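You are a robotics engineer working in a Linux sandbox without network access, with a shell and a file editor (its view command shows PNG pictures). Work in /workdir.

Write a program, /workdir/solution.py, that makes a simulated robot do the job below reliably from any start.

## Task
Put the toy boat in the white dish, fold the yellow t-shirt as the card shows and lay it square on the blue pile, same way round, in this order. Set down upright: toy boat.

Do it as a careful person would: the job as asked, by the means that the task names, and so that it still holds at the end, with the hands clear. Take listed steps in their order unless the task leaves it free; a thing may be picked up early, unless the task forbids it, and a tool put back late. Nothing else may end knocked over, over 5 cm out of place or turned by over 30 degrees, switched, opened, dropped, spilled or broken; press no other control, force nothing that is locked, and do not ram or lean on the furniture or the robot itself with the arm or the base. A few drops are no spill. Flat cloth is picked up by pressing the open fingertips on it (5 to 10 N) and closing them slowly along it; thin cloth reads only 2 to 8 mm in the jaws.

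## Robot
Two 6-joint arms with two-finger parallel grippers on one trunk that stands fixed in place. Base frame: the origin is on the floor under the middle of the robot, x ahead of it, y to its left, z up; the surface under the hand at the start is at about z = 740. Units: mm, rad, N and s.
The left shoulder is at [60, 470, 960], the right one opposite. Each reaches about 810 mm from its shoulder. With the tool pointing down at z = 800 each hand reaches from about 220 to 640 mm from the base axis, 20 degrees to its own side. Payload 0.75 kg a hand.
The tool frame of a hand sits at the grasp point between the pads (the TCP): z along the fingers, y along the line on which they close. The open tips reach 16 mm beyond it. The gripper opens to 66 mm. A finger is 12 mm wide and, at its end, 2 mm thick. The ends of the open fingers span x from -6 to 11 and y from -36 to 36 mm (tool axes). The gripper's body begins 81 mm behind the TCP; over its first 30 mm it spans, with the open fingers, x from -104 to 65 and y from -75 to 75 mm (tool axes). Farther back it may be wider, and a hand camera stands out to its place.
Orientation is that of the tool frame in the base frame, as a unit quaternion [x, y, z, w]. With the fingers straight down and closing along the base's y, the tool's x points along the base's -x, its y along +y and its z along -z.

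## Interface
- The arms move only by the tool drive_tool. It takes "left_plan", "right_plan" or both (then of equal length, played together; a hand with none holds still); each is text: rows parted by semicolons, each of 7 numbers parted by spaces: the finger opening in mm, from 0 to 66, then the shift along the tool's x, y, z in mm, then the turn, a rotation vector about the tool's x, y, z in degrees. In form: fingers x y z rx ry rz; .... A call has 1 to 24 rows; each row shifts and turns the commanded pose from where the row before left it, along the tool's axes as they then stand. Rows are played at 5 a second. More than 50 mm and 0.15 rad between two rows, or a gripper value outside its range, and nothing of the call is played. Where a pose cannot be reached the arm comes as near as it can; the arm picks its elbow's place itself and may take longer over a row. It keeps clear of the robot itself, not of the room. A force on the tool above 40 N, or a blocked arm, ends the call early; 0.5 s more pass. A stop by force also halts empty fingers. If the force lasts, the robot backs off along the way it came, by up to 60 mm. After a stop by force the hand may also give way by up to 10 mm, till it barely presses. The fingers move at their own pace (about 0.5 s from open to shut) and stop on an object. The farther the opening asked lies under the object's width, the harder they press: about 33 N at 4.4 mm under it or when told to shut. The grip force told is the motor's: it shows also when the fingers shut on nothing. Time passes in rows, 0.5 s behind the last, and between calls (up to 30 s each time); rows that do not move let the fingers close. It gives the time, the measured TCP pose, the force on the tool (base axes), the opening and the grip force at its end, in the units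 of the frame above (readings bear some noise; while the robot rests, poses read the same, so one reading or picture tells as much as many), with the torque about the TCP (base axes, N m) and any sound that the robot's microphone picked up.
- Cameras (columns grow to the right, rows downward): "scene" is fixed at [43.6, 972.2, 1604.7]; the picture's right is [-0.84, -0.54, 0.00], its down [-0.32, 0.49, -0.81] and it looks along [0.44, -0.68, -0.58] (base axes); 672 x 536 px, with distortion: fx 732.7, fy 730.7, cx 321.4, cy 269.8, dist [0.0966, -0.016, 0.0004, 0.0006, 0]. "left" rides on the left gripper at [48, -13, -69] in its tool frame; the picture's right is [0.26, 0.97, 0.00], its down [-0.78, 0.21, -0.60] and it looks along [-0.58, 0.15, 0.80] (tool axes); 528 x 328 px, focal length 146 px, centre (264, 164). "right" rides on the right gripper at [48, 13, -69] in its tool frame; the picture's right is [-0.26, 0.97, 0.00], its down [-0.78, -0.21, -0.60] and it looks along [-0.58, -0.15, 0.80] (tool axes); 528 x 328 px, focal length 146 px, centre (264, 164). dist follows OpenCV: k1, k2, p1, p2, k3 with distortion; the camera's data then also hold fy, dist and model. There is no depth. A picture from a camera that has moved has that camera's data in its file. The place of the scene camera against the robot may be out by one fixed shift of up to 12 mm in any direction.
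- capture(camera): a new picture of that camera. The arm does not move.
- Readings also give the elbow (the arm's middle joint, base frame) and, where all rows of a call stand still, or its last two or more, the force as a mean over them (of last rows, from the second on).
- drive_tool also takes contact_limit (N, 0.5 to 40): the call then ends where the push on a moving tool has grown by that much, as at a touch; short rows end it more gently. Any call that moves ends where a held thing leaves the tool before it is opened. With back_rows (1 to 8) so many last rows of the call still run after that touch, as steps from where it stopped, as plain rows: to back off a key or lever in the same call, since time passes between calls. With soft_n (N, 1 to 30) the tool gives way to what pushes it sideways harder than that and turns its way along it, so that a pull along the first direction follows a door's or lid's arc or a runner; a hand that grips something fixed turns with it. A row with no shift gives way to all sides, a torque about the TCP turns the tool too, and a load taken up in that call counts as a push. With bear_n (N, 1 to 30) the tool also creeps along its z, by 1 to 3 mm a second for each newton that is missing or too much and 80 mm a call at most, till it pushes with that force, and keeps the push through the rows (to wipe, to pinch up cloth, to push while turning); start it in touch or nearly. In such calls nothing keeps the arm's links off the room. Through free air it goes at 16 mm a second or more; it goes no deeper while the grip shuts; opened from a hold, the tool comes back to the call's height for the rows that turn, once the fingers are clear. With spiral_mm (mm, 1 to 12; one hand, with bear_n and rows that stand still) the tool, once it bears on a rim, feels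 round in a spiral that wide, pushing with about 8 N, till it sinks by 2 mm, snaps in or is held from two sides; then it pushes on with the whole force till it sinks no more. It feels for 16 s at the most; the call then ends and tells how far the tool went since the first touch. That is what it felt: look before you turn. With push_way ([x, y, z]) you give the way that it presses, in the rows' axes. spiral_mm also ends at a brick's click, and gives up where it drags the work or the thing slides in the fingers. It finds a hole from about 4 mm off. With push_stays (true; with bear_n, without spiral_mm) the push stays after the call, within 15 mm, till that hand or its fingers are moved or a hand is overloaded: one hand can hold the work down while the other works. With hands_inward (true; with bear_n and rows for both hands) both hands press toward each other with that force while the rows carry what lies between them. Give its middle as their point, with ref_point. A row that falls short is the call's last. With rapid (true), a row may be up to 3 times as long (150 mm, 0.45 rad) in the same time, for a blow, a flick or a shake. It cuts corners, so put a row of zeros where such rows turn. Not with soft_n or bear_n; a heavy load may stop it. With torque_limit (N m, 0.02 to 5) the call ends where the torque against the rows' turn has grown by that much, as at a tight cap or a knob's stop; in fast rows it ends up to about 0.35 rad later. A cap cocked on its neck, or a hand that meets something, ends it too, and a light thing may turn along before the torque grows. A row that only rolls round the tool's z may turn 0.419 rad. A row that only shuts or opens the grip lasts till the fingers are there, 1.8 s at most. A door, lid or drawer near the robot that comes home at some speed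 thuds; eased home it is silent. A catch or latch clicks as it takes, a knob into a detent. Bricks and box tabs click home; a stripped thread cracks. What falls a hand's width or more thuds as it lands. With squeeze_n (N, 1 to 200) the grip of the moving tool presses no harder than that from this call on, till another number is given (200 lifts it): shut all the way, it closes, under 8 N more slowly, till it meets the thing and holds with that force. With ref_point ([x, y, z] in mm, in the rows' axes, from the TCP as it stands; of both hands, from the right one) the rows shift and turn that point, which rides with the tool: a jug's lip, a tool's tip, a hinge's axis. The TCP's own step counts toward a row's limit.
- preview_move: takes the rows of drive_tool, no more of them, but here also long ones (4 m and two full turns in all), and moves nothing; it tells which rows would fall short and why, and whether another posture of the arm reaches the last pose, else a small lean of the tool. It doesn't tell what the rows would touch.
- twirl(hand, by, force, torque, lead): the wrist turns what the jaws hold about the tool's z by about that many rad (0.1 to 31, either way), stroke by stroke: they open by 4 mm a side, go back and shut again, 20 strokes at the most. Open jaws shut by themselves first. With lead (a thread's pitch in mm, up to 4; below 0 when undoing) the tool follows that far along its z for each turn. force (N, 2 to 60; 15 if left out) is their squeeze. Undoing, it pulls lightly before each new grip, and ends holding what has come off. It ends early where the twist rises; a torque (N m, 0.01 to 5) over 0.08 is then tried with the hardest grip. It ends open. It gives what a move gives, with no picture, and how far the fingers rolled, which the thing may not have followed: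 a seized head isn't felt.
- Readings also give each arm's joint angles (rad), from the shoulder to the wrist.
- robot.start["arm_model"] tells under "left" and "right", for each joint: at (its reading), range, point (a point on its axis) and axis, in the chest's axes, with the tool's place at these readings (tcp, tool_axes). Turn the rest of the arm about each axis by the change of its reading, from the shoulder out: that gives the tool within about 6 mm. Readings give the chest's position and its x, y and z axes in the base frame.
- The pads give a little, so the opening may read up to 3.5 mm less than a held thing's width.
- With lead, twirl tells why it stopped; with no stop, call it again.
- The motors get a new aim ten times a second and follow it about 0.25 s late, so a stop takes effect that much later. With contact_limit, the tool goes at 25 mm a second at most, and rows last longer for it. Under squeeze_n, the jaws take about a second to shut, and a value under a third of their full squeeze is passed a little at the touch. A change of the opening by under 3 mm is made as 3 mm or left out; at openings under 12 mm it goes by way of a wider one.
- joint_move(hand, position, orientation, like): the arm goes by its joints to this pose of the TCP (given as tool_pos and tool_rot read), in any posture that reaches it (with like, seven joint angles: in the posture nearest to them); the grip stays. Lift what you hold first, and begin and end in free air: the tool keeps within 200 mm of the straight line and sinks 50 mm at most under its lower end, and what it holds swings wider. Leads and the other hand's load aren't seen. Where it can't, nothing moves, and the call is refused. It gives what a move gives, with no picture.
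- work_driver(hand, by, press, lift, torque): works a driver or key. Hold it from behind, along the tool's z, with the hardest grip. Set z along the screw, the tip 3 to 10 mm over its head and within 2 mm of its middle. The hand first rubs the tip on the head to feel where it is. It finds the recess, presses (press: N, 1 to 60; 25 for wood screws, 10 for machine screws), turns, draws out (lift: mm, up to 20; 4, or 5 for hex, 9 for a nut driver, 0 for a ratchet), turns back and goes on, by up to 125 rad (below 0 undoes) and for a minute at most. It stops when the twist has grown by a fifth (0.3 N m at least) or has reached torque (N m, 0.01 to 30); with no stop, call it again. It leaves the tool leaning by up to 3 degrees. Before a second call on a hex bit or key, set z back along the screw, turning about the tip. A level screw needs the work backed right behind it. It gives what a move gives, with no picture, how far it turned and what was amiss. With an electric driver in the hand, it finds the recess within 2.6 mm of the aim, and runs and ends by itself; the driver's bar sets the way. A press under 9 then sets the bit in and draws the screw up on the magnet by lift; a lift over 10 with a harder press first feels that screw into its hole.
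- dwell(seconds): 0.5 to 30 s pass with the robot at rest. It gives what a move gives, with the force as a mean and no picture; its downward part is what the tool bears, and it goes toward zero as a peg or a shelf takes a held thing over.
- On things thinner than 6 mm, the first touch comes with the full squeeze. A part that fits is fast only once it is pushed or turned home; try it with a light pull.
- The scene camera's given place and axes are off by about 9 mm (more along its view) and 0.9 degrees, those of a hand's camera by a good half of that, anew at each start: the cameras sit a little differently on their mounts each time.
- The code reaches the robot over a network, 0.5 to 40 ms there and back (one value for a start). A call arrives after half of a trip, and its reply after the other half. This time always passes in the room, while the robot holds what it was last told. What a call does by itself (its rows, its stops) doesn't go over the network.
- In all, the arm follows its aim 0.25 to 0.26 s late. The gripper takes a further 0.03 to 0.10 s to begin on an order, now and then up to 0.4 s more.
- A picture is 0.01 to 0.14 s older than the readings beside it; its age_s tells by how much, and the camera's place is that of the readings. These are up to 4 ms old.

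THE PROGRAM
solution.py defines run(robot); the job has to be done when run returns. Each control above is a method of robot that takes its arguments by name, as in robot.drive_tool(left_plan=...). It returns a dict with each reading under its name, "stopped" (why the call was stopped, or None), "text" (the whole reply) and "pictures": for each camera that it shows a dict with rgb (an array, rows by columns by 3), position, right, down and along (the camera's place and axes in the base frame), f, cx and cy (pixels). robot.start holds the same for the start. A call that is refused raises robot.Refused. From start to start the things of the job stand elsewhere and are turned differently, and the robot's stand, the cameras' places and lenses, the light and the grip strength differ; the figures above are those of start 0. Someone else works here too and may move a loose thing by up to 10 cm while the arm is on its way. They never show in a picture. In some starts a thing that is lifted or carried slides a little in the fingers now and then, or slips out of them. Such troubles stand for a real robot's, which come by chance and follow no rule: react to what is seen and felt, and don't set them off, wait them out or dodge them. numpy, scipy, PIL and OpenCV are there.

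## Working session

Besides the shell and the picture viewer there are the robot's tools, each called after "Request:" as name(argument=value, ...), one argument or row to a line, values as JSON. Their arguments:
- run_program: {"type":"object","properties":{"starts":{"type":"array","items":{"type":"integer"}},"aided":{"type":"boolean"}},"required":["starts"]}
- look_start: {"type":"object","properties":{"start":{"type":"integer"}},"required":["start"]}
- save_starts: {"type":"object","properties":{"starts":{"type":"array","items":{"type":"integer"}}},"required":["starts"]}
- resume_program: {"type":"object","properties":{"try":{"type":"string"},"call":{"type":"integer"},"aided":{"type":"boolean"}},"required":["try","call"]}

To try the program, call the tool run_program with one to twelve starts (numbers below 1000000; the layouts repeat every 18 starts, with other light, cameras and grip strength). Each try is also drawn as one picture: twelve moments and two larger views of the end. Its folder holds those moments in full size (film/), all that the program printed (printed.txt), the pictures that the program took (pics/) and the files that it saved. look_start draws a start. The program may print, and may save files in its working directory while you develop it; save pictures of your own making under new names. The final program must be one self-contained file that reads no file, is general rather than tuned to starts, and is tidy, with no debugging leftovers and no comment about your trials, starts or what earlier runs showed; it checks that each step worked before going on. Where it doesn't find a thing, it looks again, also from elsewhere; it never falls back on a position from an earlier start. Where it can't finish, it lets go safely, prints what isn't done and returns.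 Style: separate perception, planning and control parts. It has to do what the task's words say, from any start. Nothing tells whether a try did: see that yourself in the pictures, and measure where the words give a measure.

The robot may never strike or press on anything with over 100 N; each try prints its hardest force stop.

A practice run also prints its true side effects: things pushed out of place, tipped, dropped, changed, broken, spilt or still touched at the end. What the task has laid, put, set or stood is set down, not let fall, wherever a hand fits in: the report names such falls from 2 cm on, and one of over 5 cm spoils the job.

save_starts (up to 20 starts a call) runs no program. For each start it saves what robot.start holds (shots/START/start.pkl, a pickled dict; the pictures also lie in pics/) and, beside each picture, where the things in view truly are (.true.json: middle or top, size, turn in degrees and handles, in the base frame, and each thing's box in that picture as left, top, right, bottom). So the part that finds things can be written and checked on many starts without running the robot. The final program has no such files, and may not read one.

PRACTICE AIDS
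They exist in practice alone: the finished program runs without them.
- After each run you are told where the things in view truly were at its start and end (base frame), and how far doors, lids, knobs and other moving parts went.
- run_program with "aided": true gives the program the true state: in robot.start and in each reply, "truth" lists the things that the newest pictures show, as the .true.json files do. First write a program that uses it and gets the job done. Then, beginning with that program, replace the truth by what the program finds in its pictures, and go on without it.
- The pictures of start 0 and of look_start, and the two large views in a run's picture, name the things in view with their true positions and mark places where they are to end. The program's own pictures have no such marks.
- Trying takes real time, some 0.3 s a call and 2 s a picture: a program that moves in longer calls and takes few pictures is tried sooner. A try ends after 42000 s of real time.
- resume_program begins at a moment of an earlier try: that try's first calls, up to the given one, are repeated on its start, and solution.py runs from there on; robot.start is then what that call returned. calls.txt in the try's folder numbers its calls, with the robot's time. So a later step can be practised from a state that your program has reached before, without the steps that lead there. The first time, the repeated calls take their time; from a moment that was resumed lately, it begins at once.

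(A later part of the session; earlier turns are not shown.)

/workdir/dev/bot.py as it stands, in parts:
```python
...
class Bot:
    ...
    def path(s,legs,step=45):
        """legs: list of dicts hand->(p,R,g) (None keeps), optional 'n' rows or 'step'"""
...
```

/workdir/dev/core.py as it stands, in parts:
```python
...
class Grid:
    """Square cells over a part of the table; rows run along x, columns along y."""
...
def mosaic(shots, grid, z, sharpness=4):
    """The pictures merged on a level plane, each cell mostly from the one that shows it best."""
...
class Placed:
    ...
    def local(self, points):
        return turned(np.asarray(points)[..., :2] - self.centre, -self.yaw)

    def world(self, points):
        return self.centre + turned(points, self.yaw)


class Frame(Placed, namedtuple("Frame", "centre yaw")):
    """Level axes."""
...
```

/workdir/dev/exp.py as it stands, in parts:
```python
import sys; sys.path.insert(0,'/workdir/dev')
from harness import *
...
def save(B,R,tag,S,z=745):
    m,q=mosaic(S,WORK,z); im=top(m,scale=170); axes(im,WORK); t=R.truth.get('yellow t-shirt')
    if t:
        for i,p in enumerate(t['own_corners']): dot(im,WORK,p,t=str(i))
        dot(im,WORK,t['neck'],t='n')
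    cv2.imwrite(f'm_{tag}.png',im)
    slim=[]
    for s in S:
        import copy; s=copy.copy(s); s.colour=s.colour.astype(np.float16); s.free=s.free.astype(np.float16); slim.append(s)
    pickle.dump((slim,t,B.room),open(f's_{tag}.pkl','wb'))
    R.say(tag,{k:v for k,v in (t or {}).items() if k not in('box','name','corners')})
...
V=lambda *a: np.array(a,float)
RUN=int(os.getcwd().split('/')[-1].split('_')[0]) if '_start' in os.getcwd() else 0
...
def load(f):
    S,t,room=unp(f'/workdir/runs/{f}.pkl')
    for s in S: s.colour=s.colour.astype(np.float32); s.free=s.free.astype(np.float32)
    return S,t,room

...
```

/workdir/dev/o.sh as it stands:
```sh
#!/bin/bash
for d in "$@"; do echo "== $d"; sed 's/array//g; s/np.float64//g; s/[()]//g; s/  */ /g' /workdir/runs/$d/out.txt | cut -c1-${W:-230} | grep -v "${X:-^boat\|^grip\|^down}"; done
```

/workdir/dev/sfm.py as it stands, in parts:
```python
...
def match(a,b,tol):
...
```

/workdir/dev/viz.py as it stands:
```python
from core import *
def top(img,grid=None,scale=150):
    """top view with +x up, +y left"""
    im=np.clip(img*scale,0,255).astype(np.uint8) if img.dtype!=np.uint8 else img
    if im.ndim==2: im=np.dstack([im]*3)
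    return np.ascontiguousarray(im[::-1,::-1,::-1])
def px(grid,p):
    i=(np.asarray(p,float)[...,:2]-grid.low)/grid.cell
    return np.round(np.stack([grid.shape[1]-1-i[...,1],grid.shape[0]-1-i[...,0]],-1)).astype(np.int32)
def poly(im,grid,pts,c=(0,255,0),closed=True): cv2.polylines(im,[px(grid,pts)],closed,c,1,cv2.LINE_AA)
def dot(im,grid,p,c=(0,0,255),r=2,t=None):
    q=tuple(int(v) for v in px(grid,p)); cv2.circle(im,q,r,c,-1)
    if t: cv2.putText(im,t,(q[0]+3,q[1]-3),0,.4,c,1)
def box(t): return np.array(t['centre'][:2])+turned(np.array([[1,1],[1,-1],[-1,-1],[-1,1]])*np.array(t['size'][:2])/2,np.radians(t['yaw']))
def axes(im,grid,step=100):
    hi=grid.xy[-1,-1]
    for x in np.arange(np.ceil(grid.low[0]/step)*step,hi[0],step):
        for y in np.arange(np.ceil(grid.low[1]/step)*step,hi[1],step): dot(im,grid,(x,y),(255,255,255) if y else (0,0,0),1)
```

View /tmp/m.png

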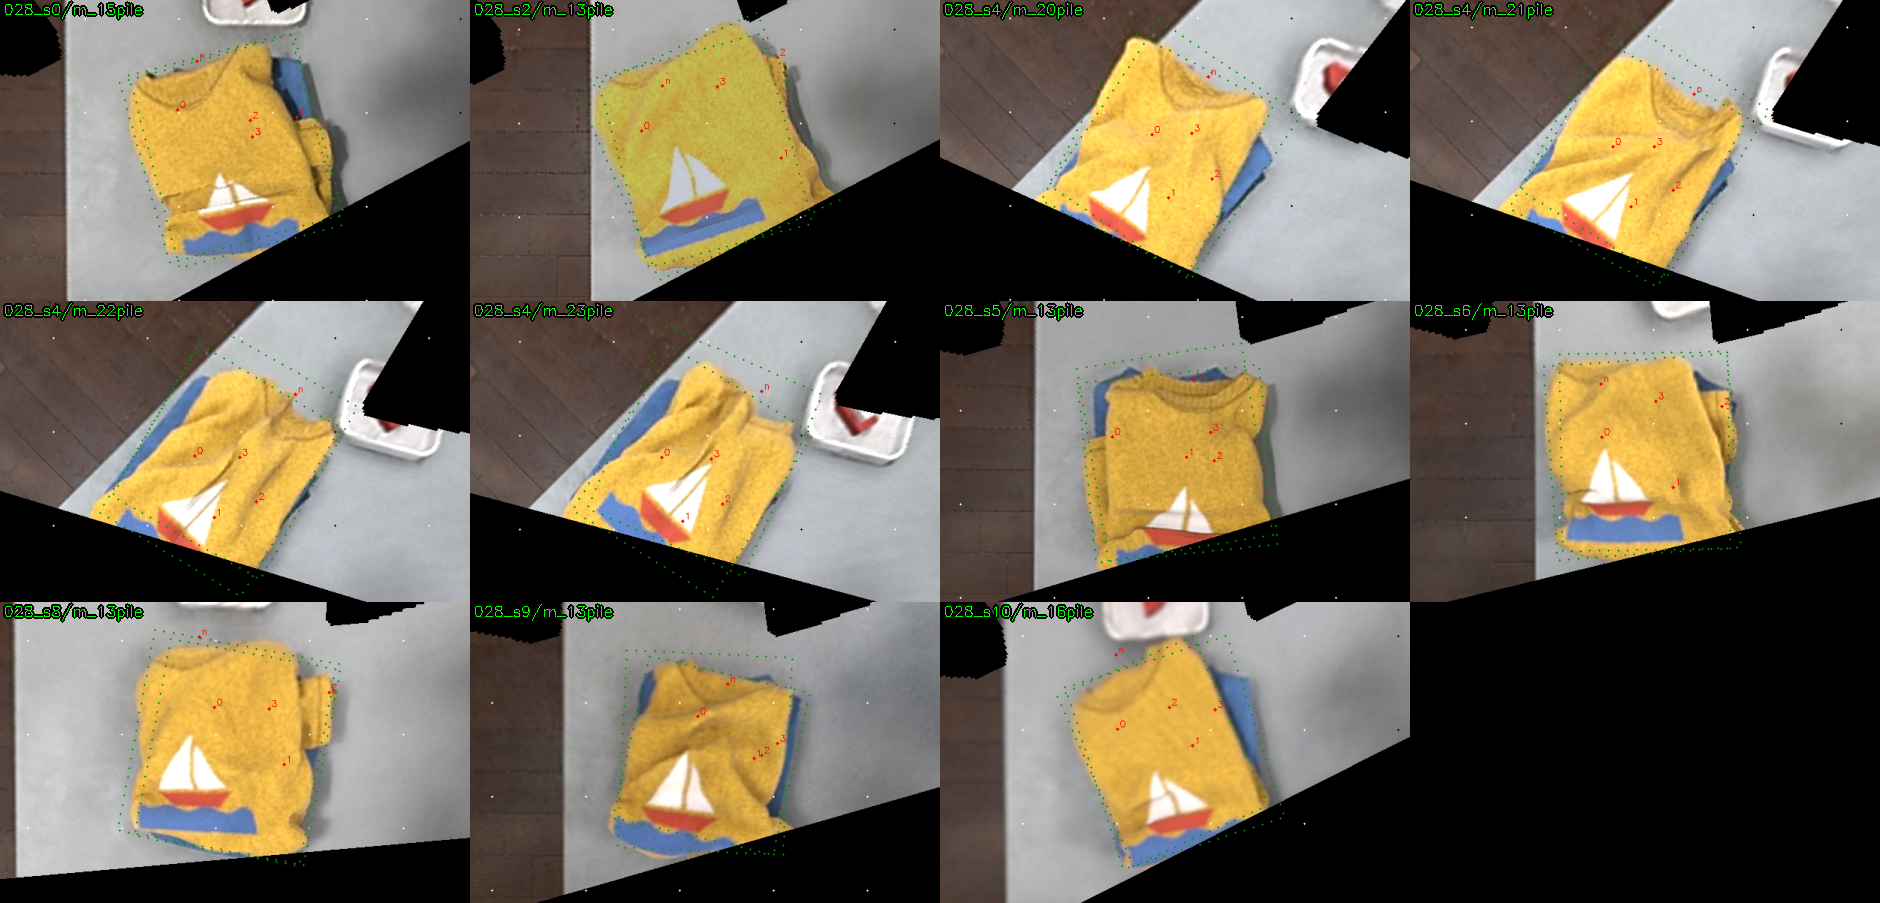

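```bash
cd /workdir; cat > dev/fr.py <<'E'
"""rectified fold stages: python3 dev/fr.py RUN…  -> /tmp/m.png ; rows = runs"""
import sys; sys.path.insert(0,'/workdir/dev')
from exp import *
import glob,re
rows=[]
for run in sys.argv[1:]:
    txt=open(f'/workdir/runs/{run}/out.txt').read().splitlines(); fr=None; ims=[]
    for l in txt:
        m=re.match(r'frame \[\s*(\S+)\s+(\S+?)\s*\] (\S+)',l)
        if m: fr=Frame(V(float(m[1]),float(m[2])),np.radians(float(m[3])))
        m=re.match(r'\[.*?\] (\d\d(fold|package)) ',l)
        if m and fr is not None:
            S,t,room=load(f'{run}/s_{m[1]}'); G=Grid((-30,-235),(460,235),1.6)
            class W: xy=fr.world(G.xy); shape=G.shape
            im=top(mosaic(S,W,750 if m[2]=='fold' else 756)[0],scale=170)
            for u in range(0,451,25):
                for v in (-91,0,91): dot(im,G,V(u,v),(0,120,0),1)
            if t:
                for i,p in enumerate(t['own_corners']): dot(im,G,fr.local(p),t=str(i))
            cv2.putText(im,run[4:]+' '+m[1],(3,12),0,0.4,(0,0,255)); ims.append(im)
    rows.append(ims)
n=max(map(len,rows)); z=np.zeros_like([r for r in rows if r][0][0])
cv2.imwrite('/tmp/m.png',np.vstack([np.hstack(r+[z]*(n-len(r))) for r in rows]))
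E
python3 dev/fr.py 028_start0 028_start2 028_start6 028_start8 028_start10; for s in 0 2 6 8 10; do echo == $s; sed -n '/^frame/,$p' runs/028_start$s/out.txt | grep "^frame\|shut\|^hem {\|^package\|held\|hanging\|laid\|trim\|pushed\|^pile" | sed 's/array//g; s/np.float64//g; s/[()]//g; s/  */ /g' | cut -c1-200; done
```

```text
== 0
frame [ 227.2 -234.2] 25.9 0.81 40:104/137 80:183/185 120:224/198 160:202/184 200:157/156 240:157/157 280:157/157 320:156/155 360:157/154 400:156/157
 shut 1.8 'right', 2.7, 32.7, [ 412., -354., 740.], [-0.9, -2. , 4.3], 26, 0
frame [ 230.8 -234.7] 25.8 0.74 40:114/86 80:190/86 120:226/84 160:203/75 200:159/74 240:158/80 280:159/101 320:157/131 360:156/146 400:153/92
 shut 1.5 'right', 3.4, 11.9, [ 617.6, -190.8, 740. ], [4. , 0.9, 4.9], 26, 10
frame [ 230. -232.8] 24.6 0.74 40:114/88 80:196/87 120:223/84 160:202/76 200:160/75 240:160/81 280:159/81 320:158/77 360:156/72 400:151/63
 shut 2.0 'right', 3.6, 13.5, [246. , 9.8, 740. ], [1.5, 0.5, 6.7], 25, 17 'left', 2.5, 22.8, [522.1, 54.1, 740. ], [ 3.4, -3.3, 4.8], 10, 17
frame [ 232.5 -230.9] 28.3 0.68 40:91/87 80:89/85 120:86/82 160:83/73 200:84/67 240:84/70 280:83/70 320:82/66 360:81/60 400:79/51
hem {'left': [401.4, 64.1], 'right': [398.7, -35.5]}
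 shut 1.6 'left', 2.9, 8.6, [553.5, 24.8, 740. ], [ 1.3, -2.3, 5.9], -77, 38 'right', 3.4, 29.9, [597.7, -82. , 740. ], [ 3.5, 6.4, 10.4], 73, 38
package Boxcentre=[ 342.4, -173.5], yaw=0.4832089781023637, size=[213.4, 178. ] -0.6 [[208.3, 61.9], [208.1, -66.9]]
pile Boxcentre=[349.5, 272.1], yaw=0.25529902573131436, size=[212.3, 180. ] [356.0, 272.0, 771.0] -77.0
pushed -46.0 [-5.4 3.9 -3.4] [-4.2 3.2 3.4]
pile Boxcentre=[358.8, 234.7], yaw=0.2444773088780554, size=[212., 178.] [364.0, 233.0, 771.0] -78.0
 shut 2.2 'left', 8.4, 28.2, [383.3, -71.5, 740. ], [-3.2, -6.2, 9.4], -62, 28 'right', 6.3, 10.7, [ 449.9, -195.8, 740. ], [0.4, 2.4, 7.8], 118, 21
fold held {'left': 8.4, 'right': 6.1}
hanging {'left': 8.4, 'right': 6.1}
laid [5.1, 3.8, 0.7], 8.4 [-1.3, -1. , 1.9], 4.8
pushed 33.130826773621585 [-5. -1.6 -9.8] [ 6.3 -10.4 -3.4]
== 2
frame [ 236.1 -283.4] 32.8 0.84 40:71/153 80:181/192 120:231/196 160:208/182 200:157/154 240:158/156 280:157/156 320:157/156 360:156/158 400:158/156
 shut 1.5 'right', 6.6, 3.7, [ 432., -380., 740.], [-1.9, -0.3, 5.5], 33, 0
frame [ 245. -295.] 34.7 0.65 40:78/68 80:177/69 120:244/69 160:222/59 200:164/77 240:162/97 280:160/120 320:158/147 360:154/146 400:153/57
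 shut 1.6 'right', 2.6, 6.3, [ 617.8, -188.3, 740. ], [6.6, 4.2, 5.5], 35, 10
frame [ 244.9 -293.9] 34.0 0.68 40:80/70 80:185/72 120:243/71 160:219/68 200:164/83 240:162/93 280:160/100 320:157/100 360:153/102 400:151/61
 shut 1.6 'right', 3.0, 32.9, [224.4, -37.4, 740. ], [1.4, 2.9, 5.2], 4, 34 'left', 2.0, 32.6, [512.1, 51.6, 740. ], [ 3.6, -6.8, 3.6], -11, 10
frame [ 241.9 -264.5] 31.3 0.56 40:74/73 80:77/72 120:71/70 160:75/65 200:79/72 240:86/81 280:91/86 320:94/84 360:97/83 400:95/59
hem {'left': [416.8, 80.2], 'right': [381.3, -63.1]}
 shut 1.5 'left', 2.0, 13.8, [554.3, 27.9, 740. ], [1.5, 0.7, 5.6], -74, 31 'right', 3.0, 23.8, [ 599. , -126.3, 740. ], [3.2, 4.1, 7.4], 76, 24
package Boxcentre=[ 355.3, -197.9], yaw=0.3684009516831513, size=[221.7, 206.3] -10.2 [[221.6, 64.6], [197.1, -96.7]]
pile Boxcentre=[362.9, 193.2], yaw=0.23416038039504633, size=[209.7, 181.2] [360.0, 198.0, 771.0] -80.0
 shut 2.3 'left', 4.0, 33.1, [395.8, -89.3, 740. ], [-5.5, -3.8, 3.1], -69, 21 'right', 7.3, 5.5, [ 461.6, -247.3, 740. ], [0.6, 1.6, 5.2], 111, 10
fold held {'left': 4.0, 'right': 4.6}
hanging {'left': 4.0, 'right': 4.3}
laid [ 0.5, 2. , -2.9], 4.0 [-1. , -2.7, -0.2], 4.3
== 6
frame [ 235.1 -286.6] 32.4 0.81 40:99/142 80:216/178 120:232/177 160:198/186 200:159/152 240:106/154 280:157/155 320:157/156 360:154/160 400:154/154
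 shut 1.5 'right', 7.6, 3.3, [ 438., -358., 740.], [-1.6, 1.5, 4. ], 32, 0
frame [ 244. -289.4] 32.8 0.76 40:117/89 80:226/86 120:237/81 160:202/75 200:164/76 240:111/96 280:161/118 320:159/136 360:156/148 400:155/81
 shut 1.5 'right', 3.2, 25.9, [ 622.2, -198.2, 740. ], [2.7, 2. , 2. ], 33, 10
frame [ 245.8 -291.2] 32.7 0.78 40:126/87 80:229/84 120:238/79 160:203/74 200:167/73 240:108/78 280:162/72 320:159/68 360:156/64 400:152/59
 shut 2.1 'right', 3.4, 24.5, [224.1, -35.4, 740. ], [-0.5, 1.7, 4.3], 18, 34 'left', 4.2, 3.0, [515. , 43.3, 740. ], [ 1.5, -3.8, 2.9], -27, 10
frame [ 239.2 -251.9] 31.8 0.6 40:79/94 80:81/90 120:69/84 160:71/77 200:73/73 240:75/77 280:82/72 320:82/69 360:80/65 400:77/61
hem {'left': [418.5, 63.4], 'right': [395.7, -44.1]}
 shut 1.6 'left', 2.6, 20.6, [554.4, 29.2, 740. ], [ 0.5, -9.3, 6.6], -43, 41 'right', 4.2, 8.1, [596.4, -91.3, 740. ], [3.9, 5.6, 9.6], 77, 45
package Boxcentre=[ 356.8, -191.9], yaw=0.45555288807528926, size=[215.9, 194.4] -5.7 [[224.4, 52. ], [210.2, -92. ]]
pile Boxcentre=[358. , 202.6], yaw=-0.01899252982374018, size=[210. , 178.9] [350.0, 206.0, 771.0] -94.0
 shut 2.4 'left', 7.4, 5.5, [400.2, -84.8, 740. ], [-4.3, -5.9, 2.9], -64, 21 'right', 7.6, 5.5, [ 468.7, -224.1, 740. ], [-0.1, 2. , 2.2], 116, 21
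fold held {'left': 6.8, 'right': 7.2}
hanging {'left': 6.8, 'right': 7.2}
laid [ 0.5, 1. , -1.8], 6.8 [0.3, 0.4, 1.4], 6.8
== 8
frame [ 233.5 -249.8] 28.5 0.98 40:116/143 80:219/186 120:231/188 160:211/175 200:161/155 240:89/156 280:160/156 320:158/156 360:156/157 400:156/158
 shut 1.5 'right', 3.7, 33.1, [ 422., -350., 740.], [-1.5, 0.3, 5.8], 29, 0
frame [ 238.2 -257.4] 29.6 0.85 40:120/77 80:215/74 120:239/70 160:219/66 200:166/75 240:101/93 280:162/118 320:159/141 360:156/147 400:154/70
 shut 1.5 'right', 4.2, 4.9, [ 621.6, -190.7, 740. ], [3.8, 0.3, 6.5], 30, 14
frame [ 237.4 -255.3] 28.0 0.86 40:131/78 80:223/75 120:236/70 160:217/66 200:166/75 240:106/83 280:162/83 320:159/77 360:155/71 400:153/65
 shut 1.5 'right', 5.7, 4.0, [226.3, 1.9, 740. ], [1.7, 2.2, 3.9], 13, 34 'left', 2.2, 33.0, [534.4, 59.8, 740. ], [ 3.8, -6.6, 5.7], -17, 14
frame [ 233.6 -214.4] 25.8 0.6 40:85/78 80:79/74 120:74/71 160:72/67 200:75/74 240:76/81 280:77/81 320:77/75 360:80/67 400:77/61
hem {'left': [416. , 63.1], 'right': [392.9, -43.6]}
 shut 2.0 'left', 2.4, 6.9, [576.4, 32.4, 740. ], [ 1.5, -4.4, 7.8], -64, 41 'right', 3.5, 28.3, [603.5, -90.6, 740. ], [ 0.5, 6.2, 10.4], 71, 34
package Boxcentre=[ 352.3, -164.4], yaw=0.3267515965758935, size=[218.5, 178.6] -7.1 [[209.7, 49.8], [210.9, -84.4]]
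pile Boxcentre=[393.9, 403.4], yaw=-0.15851748247958514, size=[215.4, 181.2] [395.0, 403.0, 771.0] -99.0
pushed -134.0 [-4.4 2. -5.8] [ 6.7 0.6 -7.1]
pile Boxcentre=[373.8, 278.7], yaw=-0.17053532842457414, size=[213.3, 178.5] [374.0, 277.0, 771.0] -101.0
 shut 2.2 'left', 8.1, 10.5, [398.5, -71.7, 740. ], [ 0.2, -7.9, 10.4], -71, 28 'right', 6.2, 25.4, [ 461.6, -202.8, 740. ], [-0.3, 1.8, 7.1], 109, 17
fold held {'left': 7.8, 'right': 6.0}
hanging {'left': 7.8, 'right': 6.0}
laid [5.4, 4.6, 0.9], 8.2 [ 2.3, -2.9, 3.2], 5.8
pushed 124.0014967951315 [-3.5 -1. -8.4] [ 5.9 -6.7 -5.7]
== 10
frame [ 229.3 -249.7] 28.4 0.98 40:116/143 80:214/192 120:235/197 160:211/206 200:159/155 240:103/156 280:157/155 320:157/156 360:156/156 400:156/157
 shut 1.5 'right', 3.1, 33.0, [ 432., -352., 740.], [-3.7, 1.9, 4.7], 28, 0
frame [ 234.2 -257.1] 29.2 0.88 40:118/77 80:219/76 120:243/76 160:219/72 200:164/70 240:120/83 280:160/103 320:159/132 360:157/145 400:155/84
 shut 1.6 'right', 3.8, 21.8, [ 616.5, -188.2, 740. ], [5.7, 2.1, 4.9], 29, 10
frame [ 234.1 -254.8] 28.0 0.9 40:123/77 80:224/78 120:241/77 160:215/75 200:165/74 240:126/83 280:161/80 320:158/76 360:155/69 400:150/63
 shut 1.8 'right', 4.4, 8.1, [227.7, 1.7, 740. ], [0.4, 3.7, 2.2], -2, 31 'left', 2.1, 33.1, [530.3, 55.2, 740. ], [ 2.7, -6.2, 5. ], -2, 17
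frame [ 226.9 -217.4] 27.9 0.72 40:59/86 80:60/87 120:60/91 160:64/83 200:67/81 240:68/86 280:71/83 320:75/79 360:76/72 400:76/65
hem {'left': [421.5, 63.6], 'right': [399.2, -50.7]}
 shut 2.0 'left', 2.9, 8.2, [567.7, 44.3, 740. ], [ 2.2, -4.6, 5.8], -77, 34 'right', 3.6, 33.0, [600.9, -83.5, 740. ], [3.2, 4.8, 9.6], 73, 34
package Boxcentre=[ 343.9, -172.8], yaw=0.4015117734981373, size=[221.1, 168.8] -4.9 [[213.3, 38.4], [211.9, -84.6]]
pile Boxcentre=[354.2, 291.9], yaw=0.15432564656096578, size=[207.9, 179.9] [360.0, 293.0, 771.0] -85.0
pushed -58.0 [-5.8 3.1 -3. ] [-7. 4. 3.]
pile Boxcentre=[364.9, 242.6], yaw=0.18377339036727486, size=[202.8, 180.3] [367.0, 242.0, 771.0] -85.0
pushed -18.0 [-5. 4.5 -2.2] [-6.1 3.9 3.5]
pile Boxcentre=[366.6, 232.3], yaw=0.2171635249740292, size=[203. , 180.4] [369.0, 232.0, 771.0] -83.0
 shut 2.2 'left', 8.4, 8.6, [394.1, -75.8, 740. ], [-0.5, -8.5, 8.5], -67, 34 'right', 7.8, 7.3, [ 455.1, -196.2, 740. ], [-0.8, -1.6, 4.7], 113, 14
fold held {'left': 8.2, 'right': 7.8}
hanging {'left': 8.2, 'right': 7.6}
laid [3.1, 1.1, 0.8], 8.4 [ 1.1, -2.3, -1.2], 6.9
pushed 57.92090194462402 [-4.7 -3. -9.2] [ 8.4 -10.1 -5.5]
```

View /tmp/m.png

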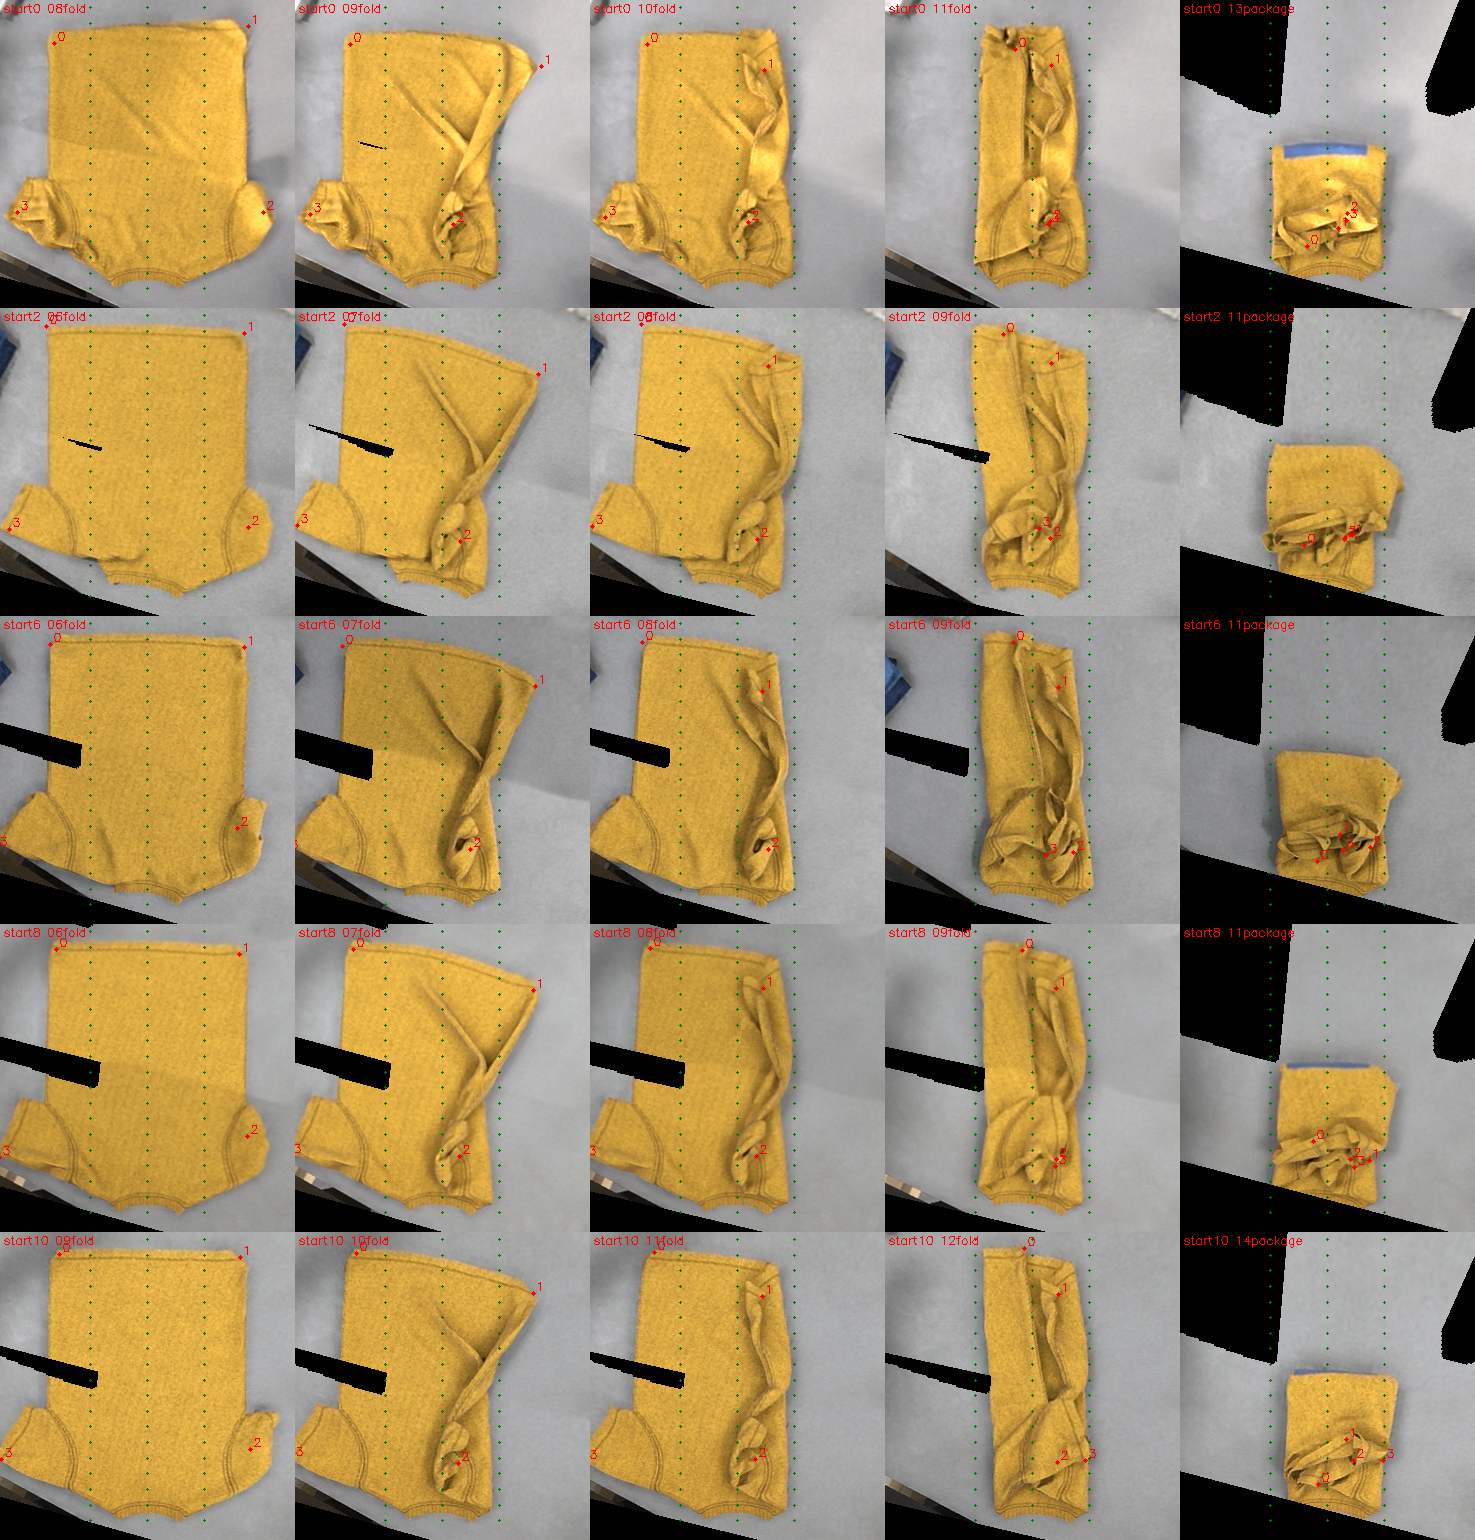

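```bash
cd /workdir; python3 dev/fr.py 028_start5 028_start9 028_start11 028_start4; for s in 5 9 11 4; do echo == $s; sed -n '/^frame/,$p' runs/028_start$s/out.txt | grep "^frame\|shut\|^hem {\|^package\|held\|hanging\|laid\|trim\|pushed\|^pile\|nudge" | sed 's/array//g; s/np.float64//g; s/[()]//g; s/  */ /g' | cut -c1-200; done
```

```text
== 5
frame [ 232.8 -255.5] 29.0 0.98 40:141/139 80:217/181 120:239/182 160:215/183 200:159/156 240:89/156 280:159/156 320:157/156 360:155/157 400:156/157
 shut 1.8 'right', 3.2, 20.2, [ 653. , -179.8, 740. ], [7.3, 5.7, 6.1], 29, 21
frame [ 247.6 -254.5] 27.5 0.99 40:148/123 80:219/154 120:242/158 160:215/139 200:159/125 240:157/83 280:159/75 320:158/70 360:156/64 400:156/58
 shut 2.1 'right', 3.8, 22.7, [ 424., -328., 740.], [-1.8, 1.8, 4.3], 27, 0
frame [ 248. -254.9] 27.6 0.98 40:148/83 80:220/86 120:243/88 160:215/90 200:160/90 240:94/85 280:159/78 320:158/72 360:156/65 400:157/58
 shut 1.5 'right', 3.4, 26.9, [241.2, 5.1, 740. ], [-1.3, -0.6, 3.9], 13, 21 'left', 2.3, 24.2, [544.8, 58.1, 740. ], [ 5.1, -4.8, 5.8], 13, 28
frame [ 244.4 -230.9] 30.0 0.81 40:77/84 80:76/87 120:73/89 160:75/91 200:73/90 240:79/85 280:80/76 320:79/68 360:82/60 400:87/51
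hem {'left': [415.2, 71.5], 'right': [415.5, -36.3]}
 shut 1.5 'left', 1.6, 26.5, [563.2, 47.2, 740. ], [-1.9, -7.9, 6.3], -60, 41 'right', 4.2, 9.2, [617.7, -62.5, 740. ], [1.3, 5.5, 9.7], 60, 38
package Boxcentre=[ 361.9, -164.3], yaw=0.43538200809805894, size=[223.3, 181.5] -5.1 [[230.7, 57.1], [221.3, -74.2]]
pile Boxcentre=[343.4, 309.9], yaw=0.006334276837613408, size=[209.2, 180. ] [342.0, 315.0, 771.0] -92.0
pushed -46.0 [-3.3 3.3 -1.6] [-5.3 2.4 2.3]
pile Boxcentre=[345.2, 269.8], yaw=0.030601174637786097, size=[208.3, 177.2] [342.0, 274.0, 771.0] -91.0
 shut 2.1 'left', 7.0, 19.6, [412.7, -59.8, 740. ], [-1.7, -8.8, 6.6], -65, 28 'right', 8.5, 19.0, [ 475. , -188.5, 740. ], [1.8, 3.1, 7.3], 115, 17
fold held {'left': 7.0, 'right': 8.3}
hanging {'left': 7.0, 'right': 8.3}
laid [ 1.9, 2.9, -1.4], 7.0 [-2.1, -2.1, -1.3], 7.7
pushed 40.19526287401036 [-6.3 -2.8 -9.4] [ 5.8 -9.7 -6.1]
== 9
frame [ 238.9 -267.7] 31.1 0.97 40:135/139 80:209/183 120:241/184 160:210/185 200:161/157 240:87/157 280:159/156 320:158/156 360:157/157 400:157/154
 shut 1.6 'right', 3.5, 5.3, [ 653.5, -176.1, 740. ], [4.6, 4.1, 8.5], 31, 24
frame [ 255.2 -267.2] 29.6 0.96 40:143/113 80:212/166 120:240/172 160:212/160 200:90/148 240:158/105 280:159/90 320:157/76 360:156/62 400:155/52
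 shut 1.5 'right', 5.8, 4.3, [ 438., -348., 740.], [-3.1, -3. , 5. ], 30, 0
frame [ 259.3 -269.2] 30.2 0.94 40:143/69 80:222/74 120:244/76 160:216/80 200:161/81 240:94/88 280:159/89 320:158/77 360:157/59 400:154/52
 shut 1.7 'right', 3.4, 29.3, [239.3, -6.9, 740. ], [0.5, 0.5, 4.6], 30, 24 'left', 2.3, 33.1, [547.8, 65.6, 740. ], [ 3.2, -3.6, 6.5], 0, 21
frame [ 237.3 -216.5] 25.1 0.71 40:81/69 80:80/76 120:78/79 160:77/82 200:74/80 240:78/83 280:77/82 320:73/65 360:75/46 400:79/34
hem {'left': [413.6, 64.1], 'right': [406.1, -18.8]}
 shut 1.5 'left', 3.0, 7.5, [580.6, 25.8, 740. ], [ 2.7, -2.8, 7.8], -65, 41 'right', 3.4, 13.7, [609.4, -71.9, 740. ], [ 4.1, 7.7, 14.4], 70, 48
package Boxcentre=[ 358.2, -165.6], yaw=0.2841710718989519, size=[212.4, 175.3] -8.8 [[215.6, 49. ], [208.6, -78.4]]
pile Boxcentre=[343.6, 305.5], yaw=0.013600753756798784, size=[212.6, 179.4] [354.0, 308.0, 771.0] -90.0
pushed -38.0 [-2.9 1.7 -2. ] [-1.2 1.9 4.3]
pile Boxcentre=[342.2, 275.8], yaw=0.016559097369484237, size=[210.3, 176.4] [352.0, 278.0, 771.0] -92.0
 shut 2.1 'left', 8.0, 22.5, [409.9, -74.1, 740. ], [ 0.9, -3.9, 9.1], -74, 28 'right', 7.3, 3.9, [ 460.9, -204.2, 740. ], [1. , 1.4, 6.7], 106, 21
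fold held {'left': 7.4, 'right': 4.1}
hanging {'left': 7.4, 'right': 4.0}
laid [4.4, 2.7, 0.5], 7.6 [ 2.2, -6.4, -6.8], 3.8
pushed 31.973680990885384 [-5.1 -4.3 -8.7] [ 4.7 -9.6 -4.2]
== 11
frame [ 246.7 -318.1] 36.9 0.94 40:138/141 80:218/174 120:236/179 160:214/168 200:156/149 240:91/149 280:156/149 320:157/149 360:156/152 400:158/147
 shut 1.8 'right', 4.2, 8.5, [ 647.2, -177.7, 740. ], [5.2, 4.3, 4.1], 37, 21
frame [ 260.8 -320.7] 37.0 0.96 40:144/128 80:224/161 120:242/173 160:217/158 200:159/109 240:151/95 280:159/78 320:158/69 360:156/61 400:156/56
 shut 1.6 'right', 3.0, 14.7, [ 458., -376., 740.], [-2. , 1.4, 0.8], 37, 0
frame [ 261.4 -320.1] 37.2 0.96 40:148/82 80:224/91 120:242/98 160:216/98 200:159/96 240:94/90 280:159/82 320:158/75 360:156/65 400:156/59
 shut 1.5 'right', 6.8, 3.3, [224.4, -71.1, 740. ], [-0.5, 2. , 3.4], -8, 34 'left', 3.0, 22.2, [503.5, 41.6, 740. ], [ 6.4, -6.5, 2.1], 7, 14
frame [ 267.6 -303.2] 37.8 0.76 40:66/79 80:66/87 120:69/92 160:70/92 200:72/88 240:75/80 280:78/71 320:80/63 360:81/51 400:82/40
hem {'left': [416.1, 69.3], 'right': [409.4, -24.3]}
 shut 1.5 'right', 3.4, 21.9, [603. , -78.4, 740. ], [3.4, 4.9, 7.2], 68, 31
 shut 1.8 'left', 0.0, 8.9, [545.9, 12.8, 740. ], [8.3, 2.2, 4.2], -37, 41
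 shut 1.6 'left', 0.0, 17.4, [538.6, 6.2, 740. ], [3.4, 0.7, 3.8], -37, 38
 shut 1.5 'left', 0.0, 17.2, [531.2, -0. , 740. ], [ 4.8, -0.4, 3.4], -52, 34
== 4
frame [ 210.4 -307.4] 32.4 0.7 40:109/136 80:160/175 120:194/177 160:221/166 200:156/150 240:99/152 280:159/153 320:156/156 360:155/158 400:147/150
 shut 2.0 'right', 2.8, 24.2, [ 402., -382., 740.], [-2.5, -2.1, 7.2], 32, 0
frame [ 210.3 -300. ] 30.1 0.7 40:114/94 80:167/87 120:204/81 160:211/80 200:154/89 240:141/105 280:159/121 320:158/141 360:158/154 400:152/49
 shut 2.0 'right', 3.0, 32.8, [ 602.2, -238.3, 740. ], [4.1, 4.1, 4. ], 45, 0
frame [ 211.3 -303.9] 30.2 0.72 40:116/87 80:169/86 120:206/83 160:220/79 200:161/92 240:90/91 280:161/82 320:159/78 360:156/72 400:149/63
 shut 1.5 'right', 5.0, 8.9, [235.9, -48.4, 740. ], [ 0.1, -0.4, 6.2], 15, 24 'left', 2.2, 33.0, [488.7, 20.1, 740. ], [ 3.4, -3.5, 3.6], -90, 14
frame [ 209.7 -302.6] 32.5 0.69 40:81/82 80:80/81 120:77/77 160:83/78 200:75/90 240:89/90 280:87/84 320:84/79 360:75/73 400:67/65
hem {'left': [399.3, 53.8], 'right': [391.4, -53.9]}
 shut 1.5 'left', 2.0, 26.3, [508.6, -38. , 740. ], [ 2.2, -8. , 7.2], -27, 41 'right', 3.0, 32.9, [ 569.1, -148.1, 740. ], [ 4.5, 4.4, 11.7], 93, 45
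package Boxcentre=[ 321.7, -236.3], yaw=0.49077645753062665, size=[226.3, 198.4] -4.4 [[221.6, 67.8], [217.4, -84.6]]
pile Boxcentre=[546.5, 131.9], yaw=-0.6803819779192563, size=[211.2, 181.2] [549.0, 133.0, 771.0] -131.0
 shut 2.1 'left', 4.5, 33.3, [ 357.2, -120.9, 740. ], [ 7.6, -0.9, 2.9], -62, 24 'right', 7.8, 26.9, [ 440.2, -260.2, 740. ], [-2.1, -2.5, 6.5], 118, 14
fold held {'left': 4.5, 'right': 7.8}
hanging {'left': 4.5, 'right': 7.8}
laid [-9.4, 0.8, -4.8], 3.8 [ 2.8, -1.9, 2.8], 7.0
nudge Grasppoint=[611.2, 67. ], inward=1.1017726225880975, facing=None [ -7.6 -24.1]
 shut 1.5 'left', 3.5, 27.1, [605. , 70.1, 782. ], [ 2. , -3.3, 5.9], -27, 28
nudge Grasppoint=[619.1, 77.7], inward=1.0828966287047772, facing=None [ 9.9 -21.3]
 shut 1.5 'left', 5.0, 4.2, [612.9, 80.9, 782. ], [ 2. , -2.3, 5.5], -28, 28
nudge Grasppoint=[622.7, 63.7], inward=1.0336977092972996, facing=None [ 21.4 -14. ]
 shut 1.7 'left', 7.0, 4.0, [616.1, 67.7, 782. ], [ 4.1, -0.8, 6.1], -31, 31
```

View /tmp/m.png

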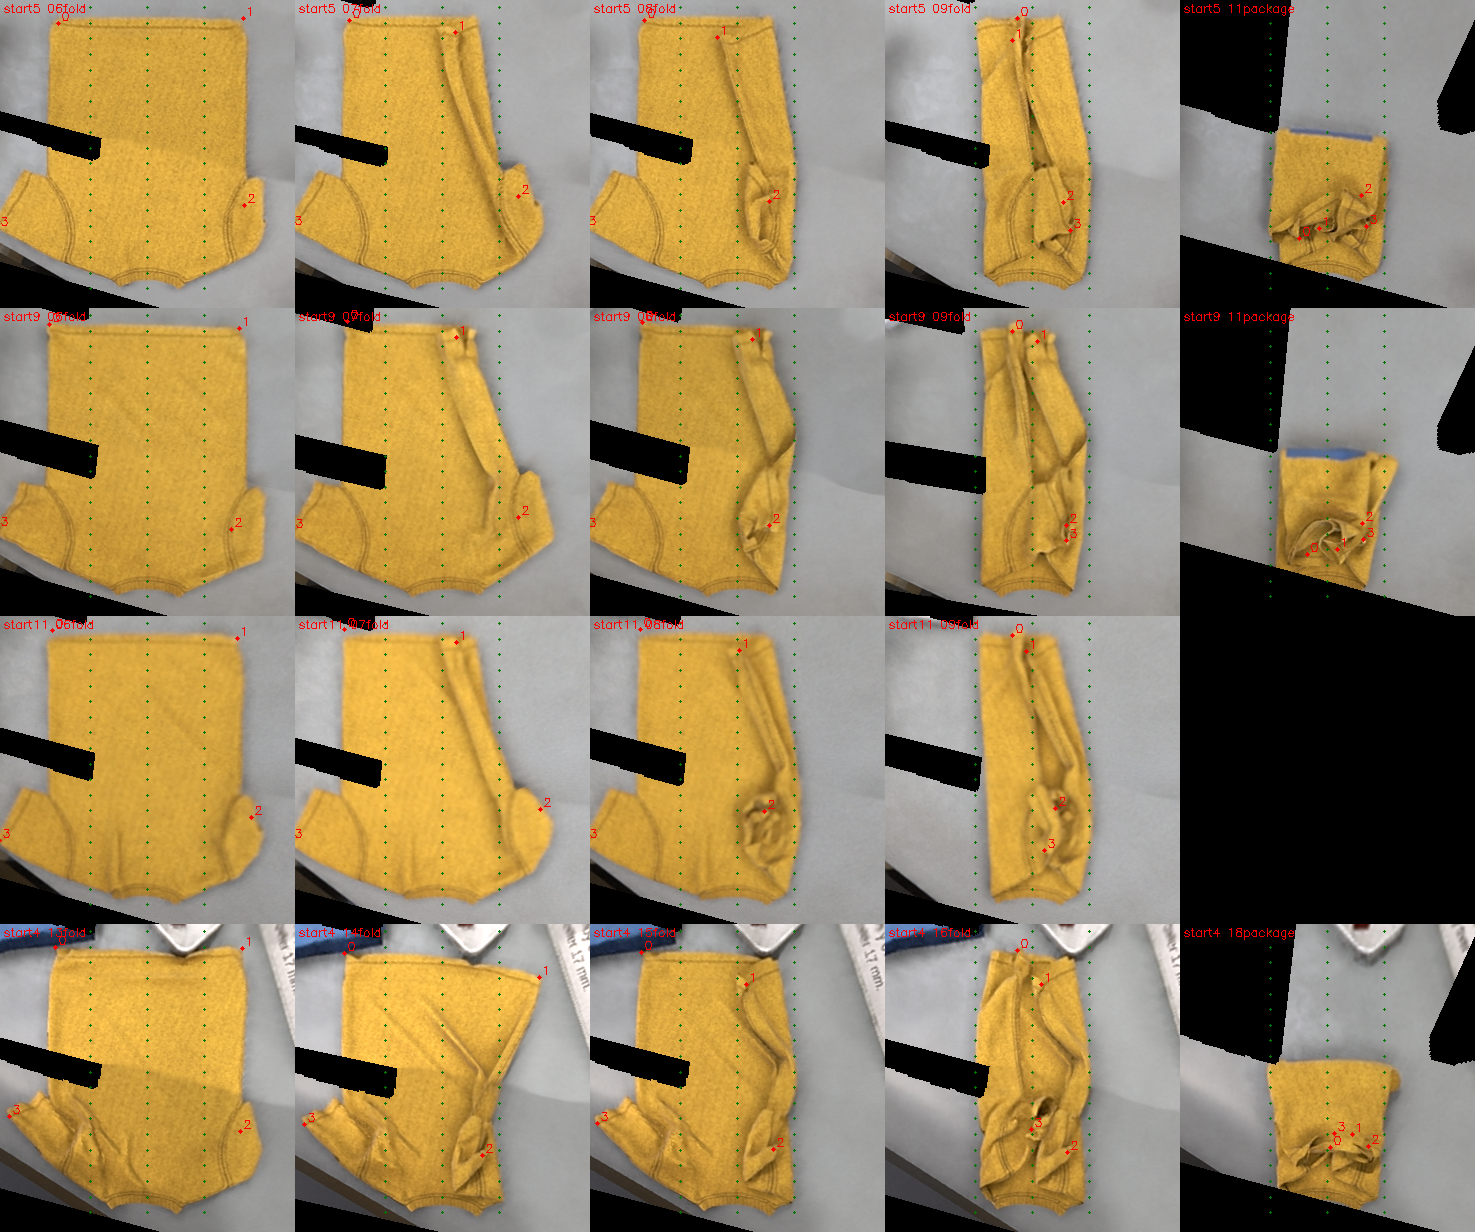

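```bash
cd /workdir; cat dev/cl.py; grep -n "fold \|package " runs/028_start5/out.txt | cut -c1-200; python3 dev/cl.py 028_start5 168 186
```

```text
import json,sys
run,a,b=sys.argv[1],int(sys.argv[2]),int(sys.argv[3]); h=sys.argv[4] if len(sys.argv)>4 else 'right'
t0=r0=0
for l in open(f'/workdir/runs/{run}/calls.log'):
    d=json.loads(l); r=d['r']; p=d['kw'].get(h+'_plan','')
    if 'time_s' not in r: r0=d['real']; continue
    if a<=d['n']<=b: print(d['n'],d['name'][:5],'dt %.1f real %.0f'%(r['time_s']-t0,d['real']-r0),' '.join(x.split()[0][:-2] for x in p.split(';')[:8]) if p else '',*[k for k in d['kw'] if 'plan' not in k and d['name']=='drive_tool'],'|',r[h+'_opening'],r[h+'_grasp_force'],r[h+'_tool_pos'],r[h+'_wrist_force'])
    t0=r['time_s']; r0=d['real']
39:[134 t=143.4 r=1264] 06fold [[534.0, 75.0, 742.0], [685.0, -180.0, 742.0], [425.0, -327.0, 741.0], [201.0, 2.0, 747.0]] [248.0, -251.0, 742.0] 771.0
42:[148 t=161.7 r=1523] 07fold [[559.0, 76.0, 742.0], [621.0, -84.0, 763.0], [434.0, -294.0, 741.0], [223.0, 6.0, 748.0]] [261.0, -252.0, 742.0] 770.0
45:[162 t=179.4 r=1713] 08fold [[559.0, 76.0, 742.0], [590.0, -40.0, 758.0], [396.0, -235.0, 756.0], [223.0, 6.0, 748.0]] [261.0, -252.0, 742.0] 775.0
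48:[179 t=202.8 r=1907] 09fold [[607.0, 7.0, 753.0], [572.0, -5.0, 747.0], [389.0, -204.0, 754.0], [355.0, -237.0, 760.0]] [256.0, -225.0, 742.0] 772.0
52:package Box(centre=array([ 361.9, -164.3]), yaw=np.float64(0.43538200809805894), size=array([223.3, 181.5])) -5.1 [array([230.7,  57.1]), array([221.3, -74.2])]
53:[194 t=223.2 r=2221] 11package [[291.0, -152.0, 754.0], [321.0, -172.0, 761.0], [400.0, -203.0, 751.0], [362.0, -235.0, 756.0]] [267.0, -220.0, 742.0] 797.0
58:fold held {'left': 7.0, 'right': 8.3}
168 drive dt 1.5 real 22 24 16 8 0 0 | 3.4 26.9 [243.5, 9.2, 754.1] [-2.2, -3.8, 4.4]
169 drive dt 1.2 real 22 0 0 0 | 3.4 26.8 [216.2, 12.7, 759.3] [-1.3, -2.8, 2.1]
170 drive dt 4.5 real 68 0 0 0 0 0 0 0 0 | 3.4 27.1 [350.6, -204.2, 771.1] [0.4, 1.4, 4.6]
171 drive dt 2.0 real 29 24 24 24 24 24 24 | 24.4 0.1 [351.0, -221.4, 828.7] [-0.8, 0.3, -5.3]
172 drive dt 0.9 real 3 24 24 | 24.4 0.1 [354.0, -220.3, 879.5] [-0.6, 1.4, -5.5]
173 joint dt 0.7 real 1  | 24.4 0.0 [354.6, -221.4, 880.5] [-0.4, 0.0, -1.5]
174 drive dt 1.0 real 1  | 24.4 0.0 [354.6, -221.4, 880.5] [-0.9, -0.9, -1.5]
175 joint dt 0.7 real 1  | 24.4 0.1 [354.6, -221.4, 880.5] [-0.6, 0.3, -1.9]
176 drive dt 2.4 real 3 24 66 66 66 66 66 66 66 rapid | 66.0 0.0 [342.4, -185.7, 1057.3] [-2.0, -3.0, -5.7]
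178 drive dt 1.6 real 2 66 66 66 66 66 rapid | 66.0 0.1 [486.0, -105.7, 1054.6] [-13.4, -11.2, -7.8]
180 drive dt 2.7 real 4 66 36 36 36 36 36 36 36 rapid | 36.0 0.0 [600.1, -63.7, 780.7] [-14.2, -8.1, 4.9]
181 drive dt 0.9 real 6 36 36 | 36.1 0.5 [603.4, -62.0, 759.8] [-12.9, -7.9, 7.6]
182 drive dt 0.9 real 14 36 | 36.1 0.0 [605.2, -61.0, 760.5] [-14.2, -7.9, 5.4]
183 drive dt 1.0 real 18 36 36 | 36.1 0.2 [610.5, -57.8, 759.4] [-11.2, -5.7, 13.5]
184 drive dt 1.3 real 41 36 36 36 36 bear_n | 36.1 0.5 [610.9, -57.4, 759.5] [-5.9, -3.4, 12.2]
185 drive dt 1.5 real 50 27 18 9 0 0 | 4.2 9.2 [609.4, -56.3, 759.4] [-7.7, -3.6, 8.6]
186 drive dt 4.9 real 120 0 0 0 0 0 0 0 0 | 3.9 8.3 [370.9, -206.0, 795.1] [1.2, 0.8, 2.9]
```

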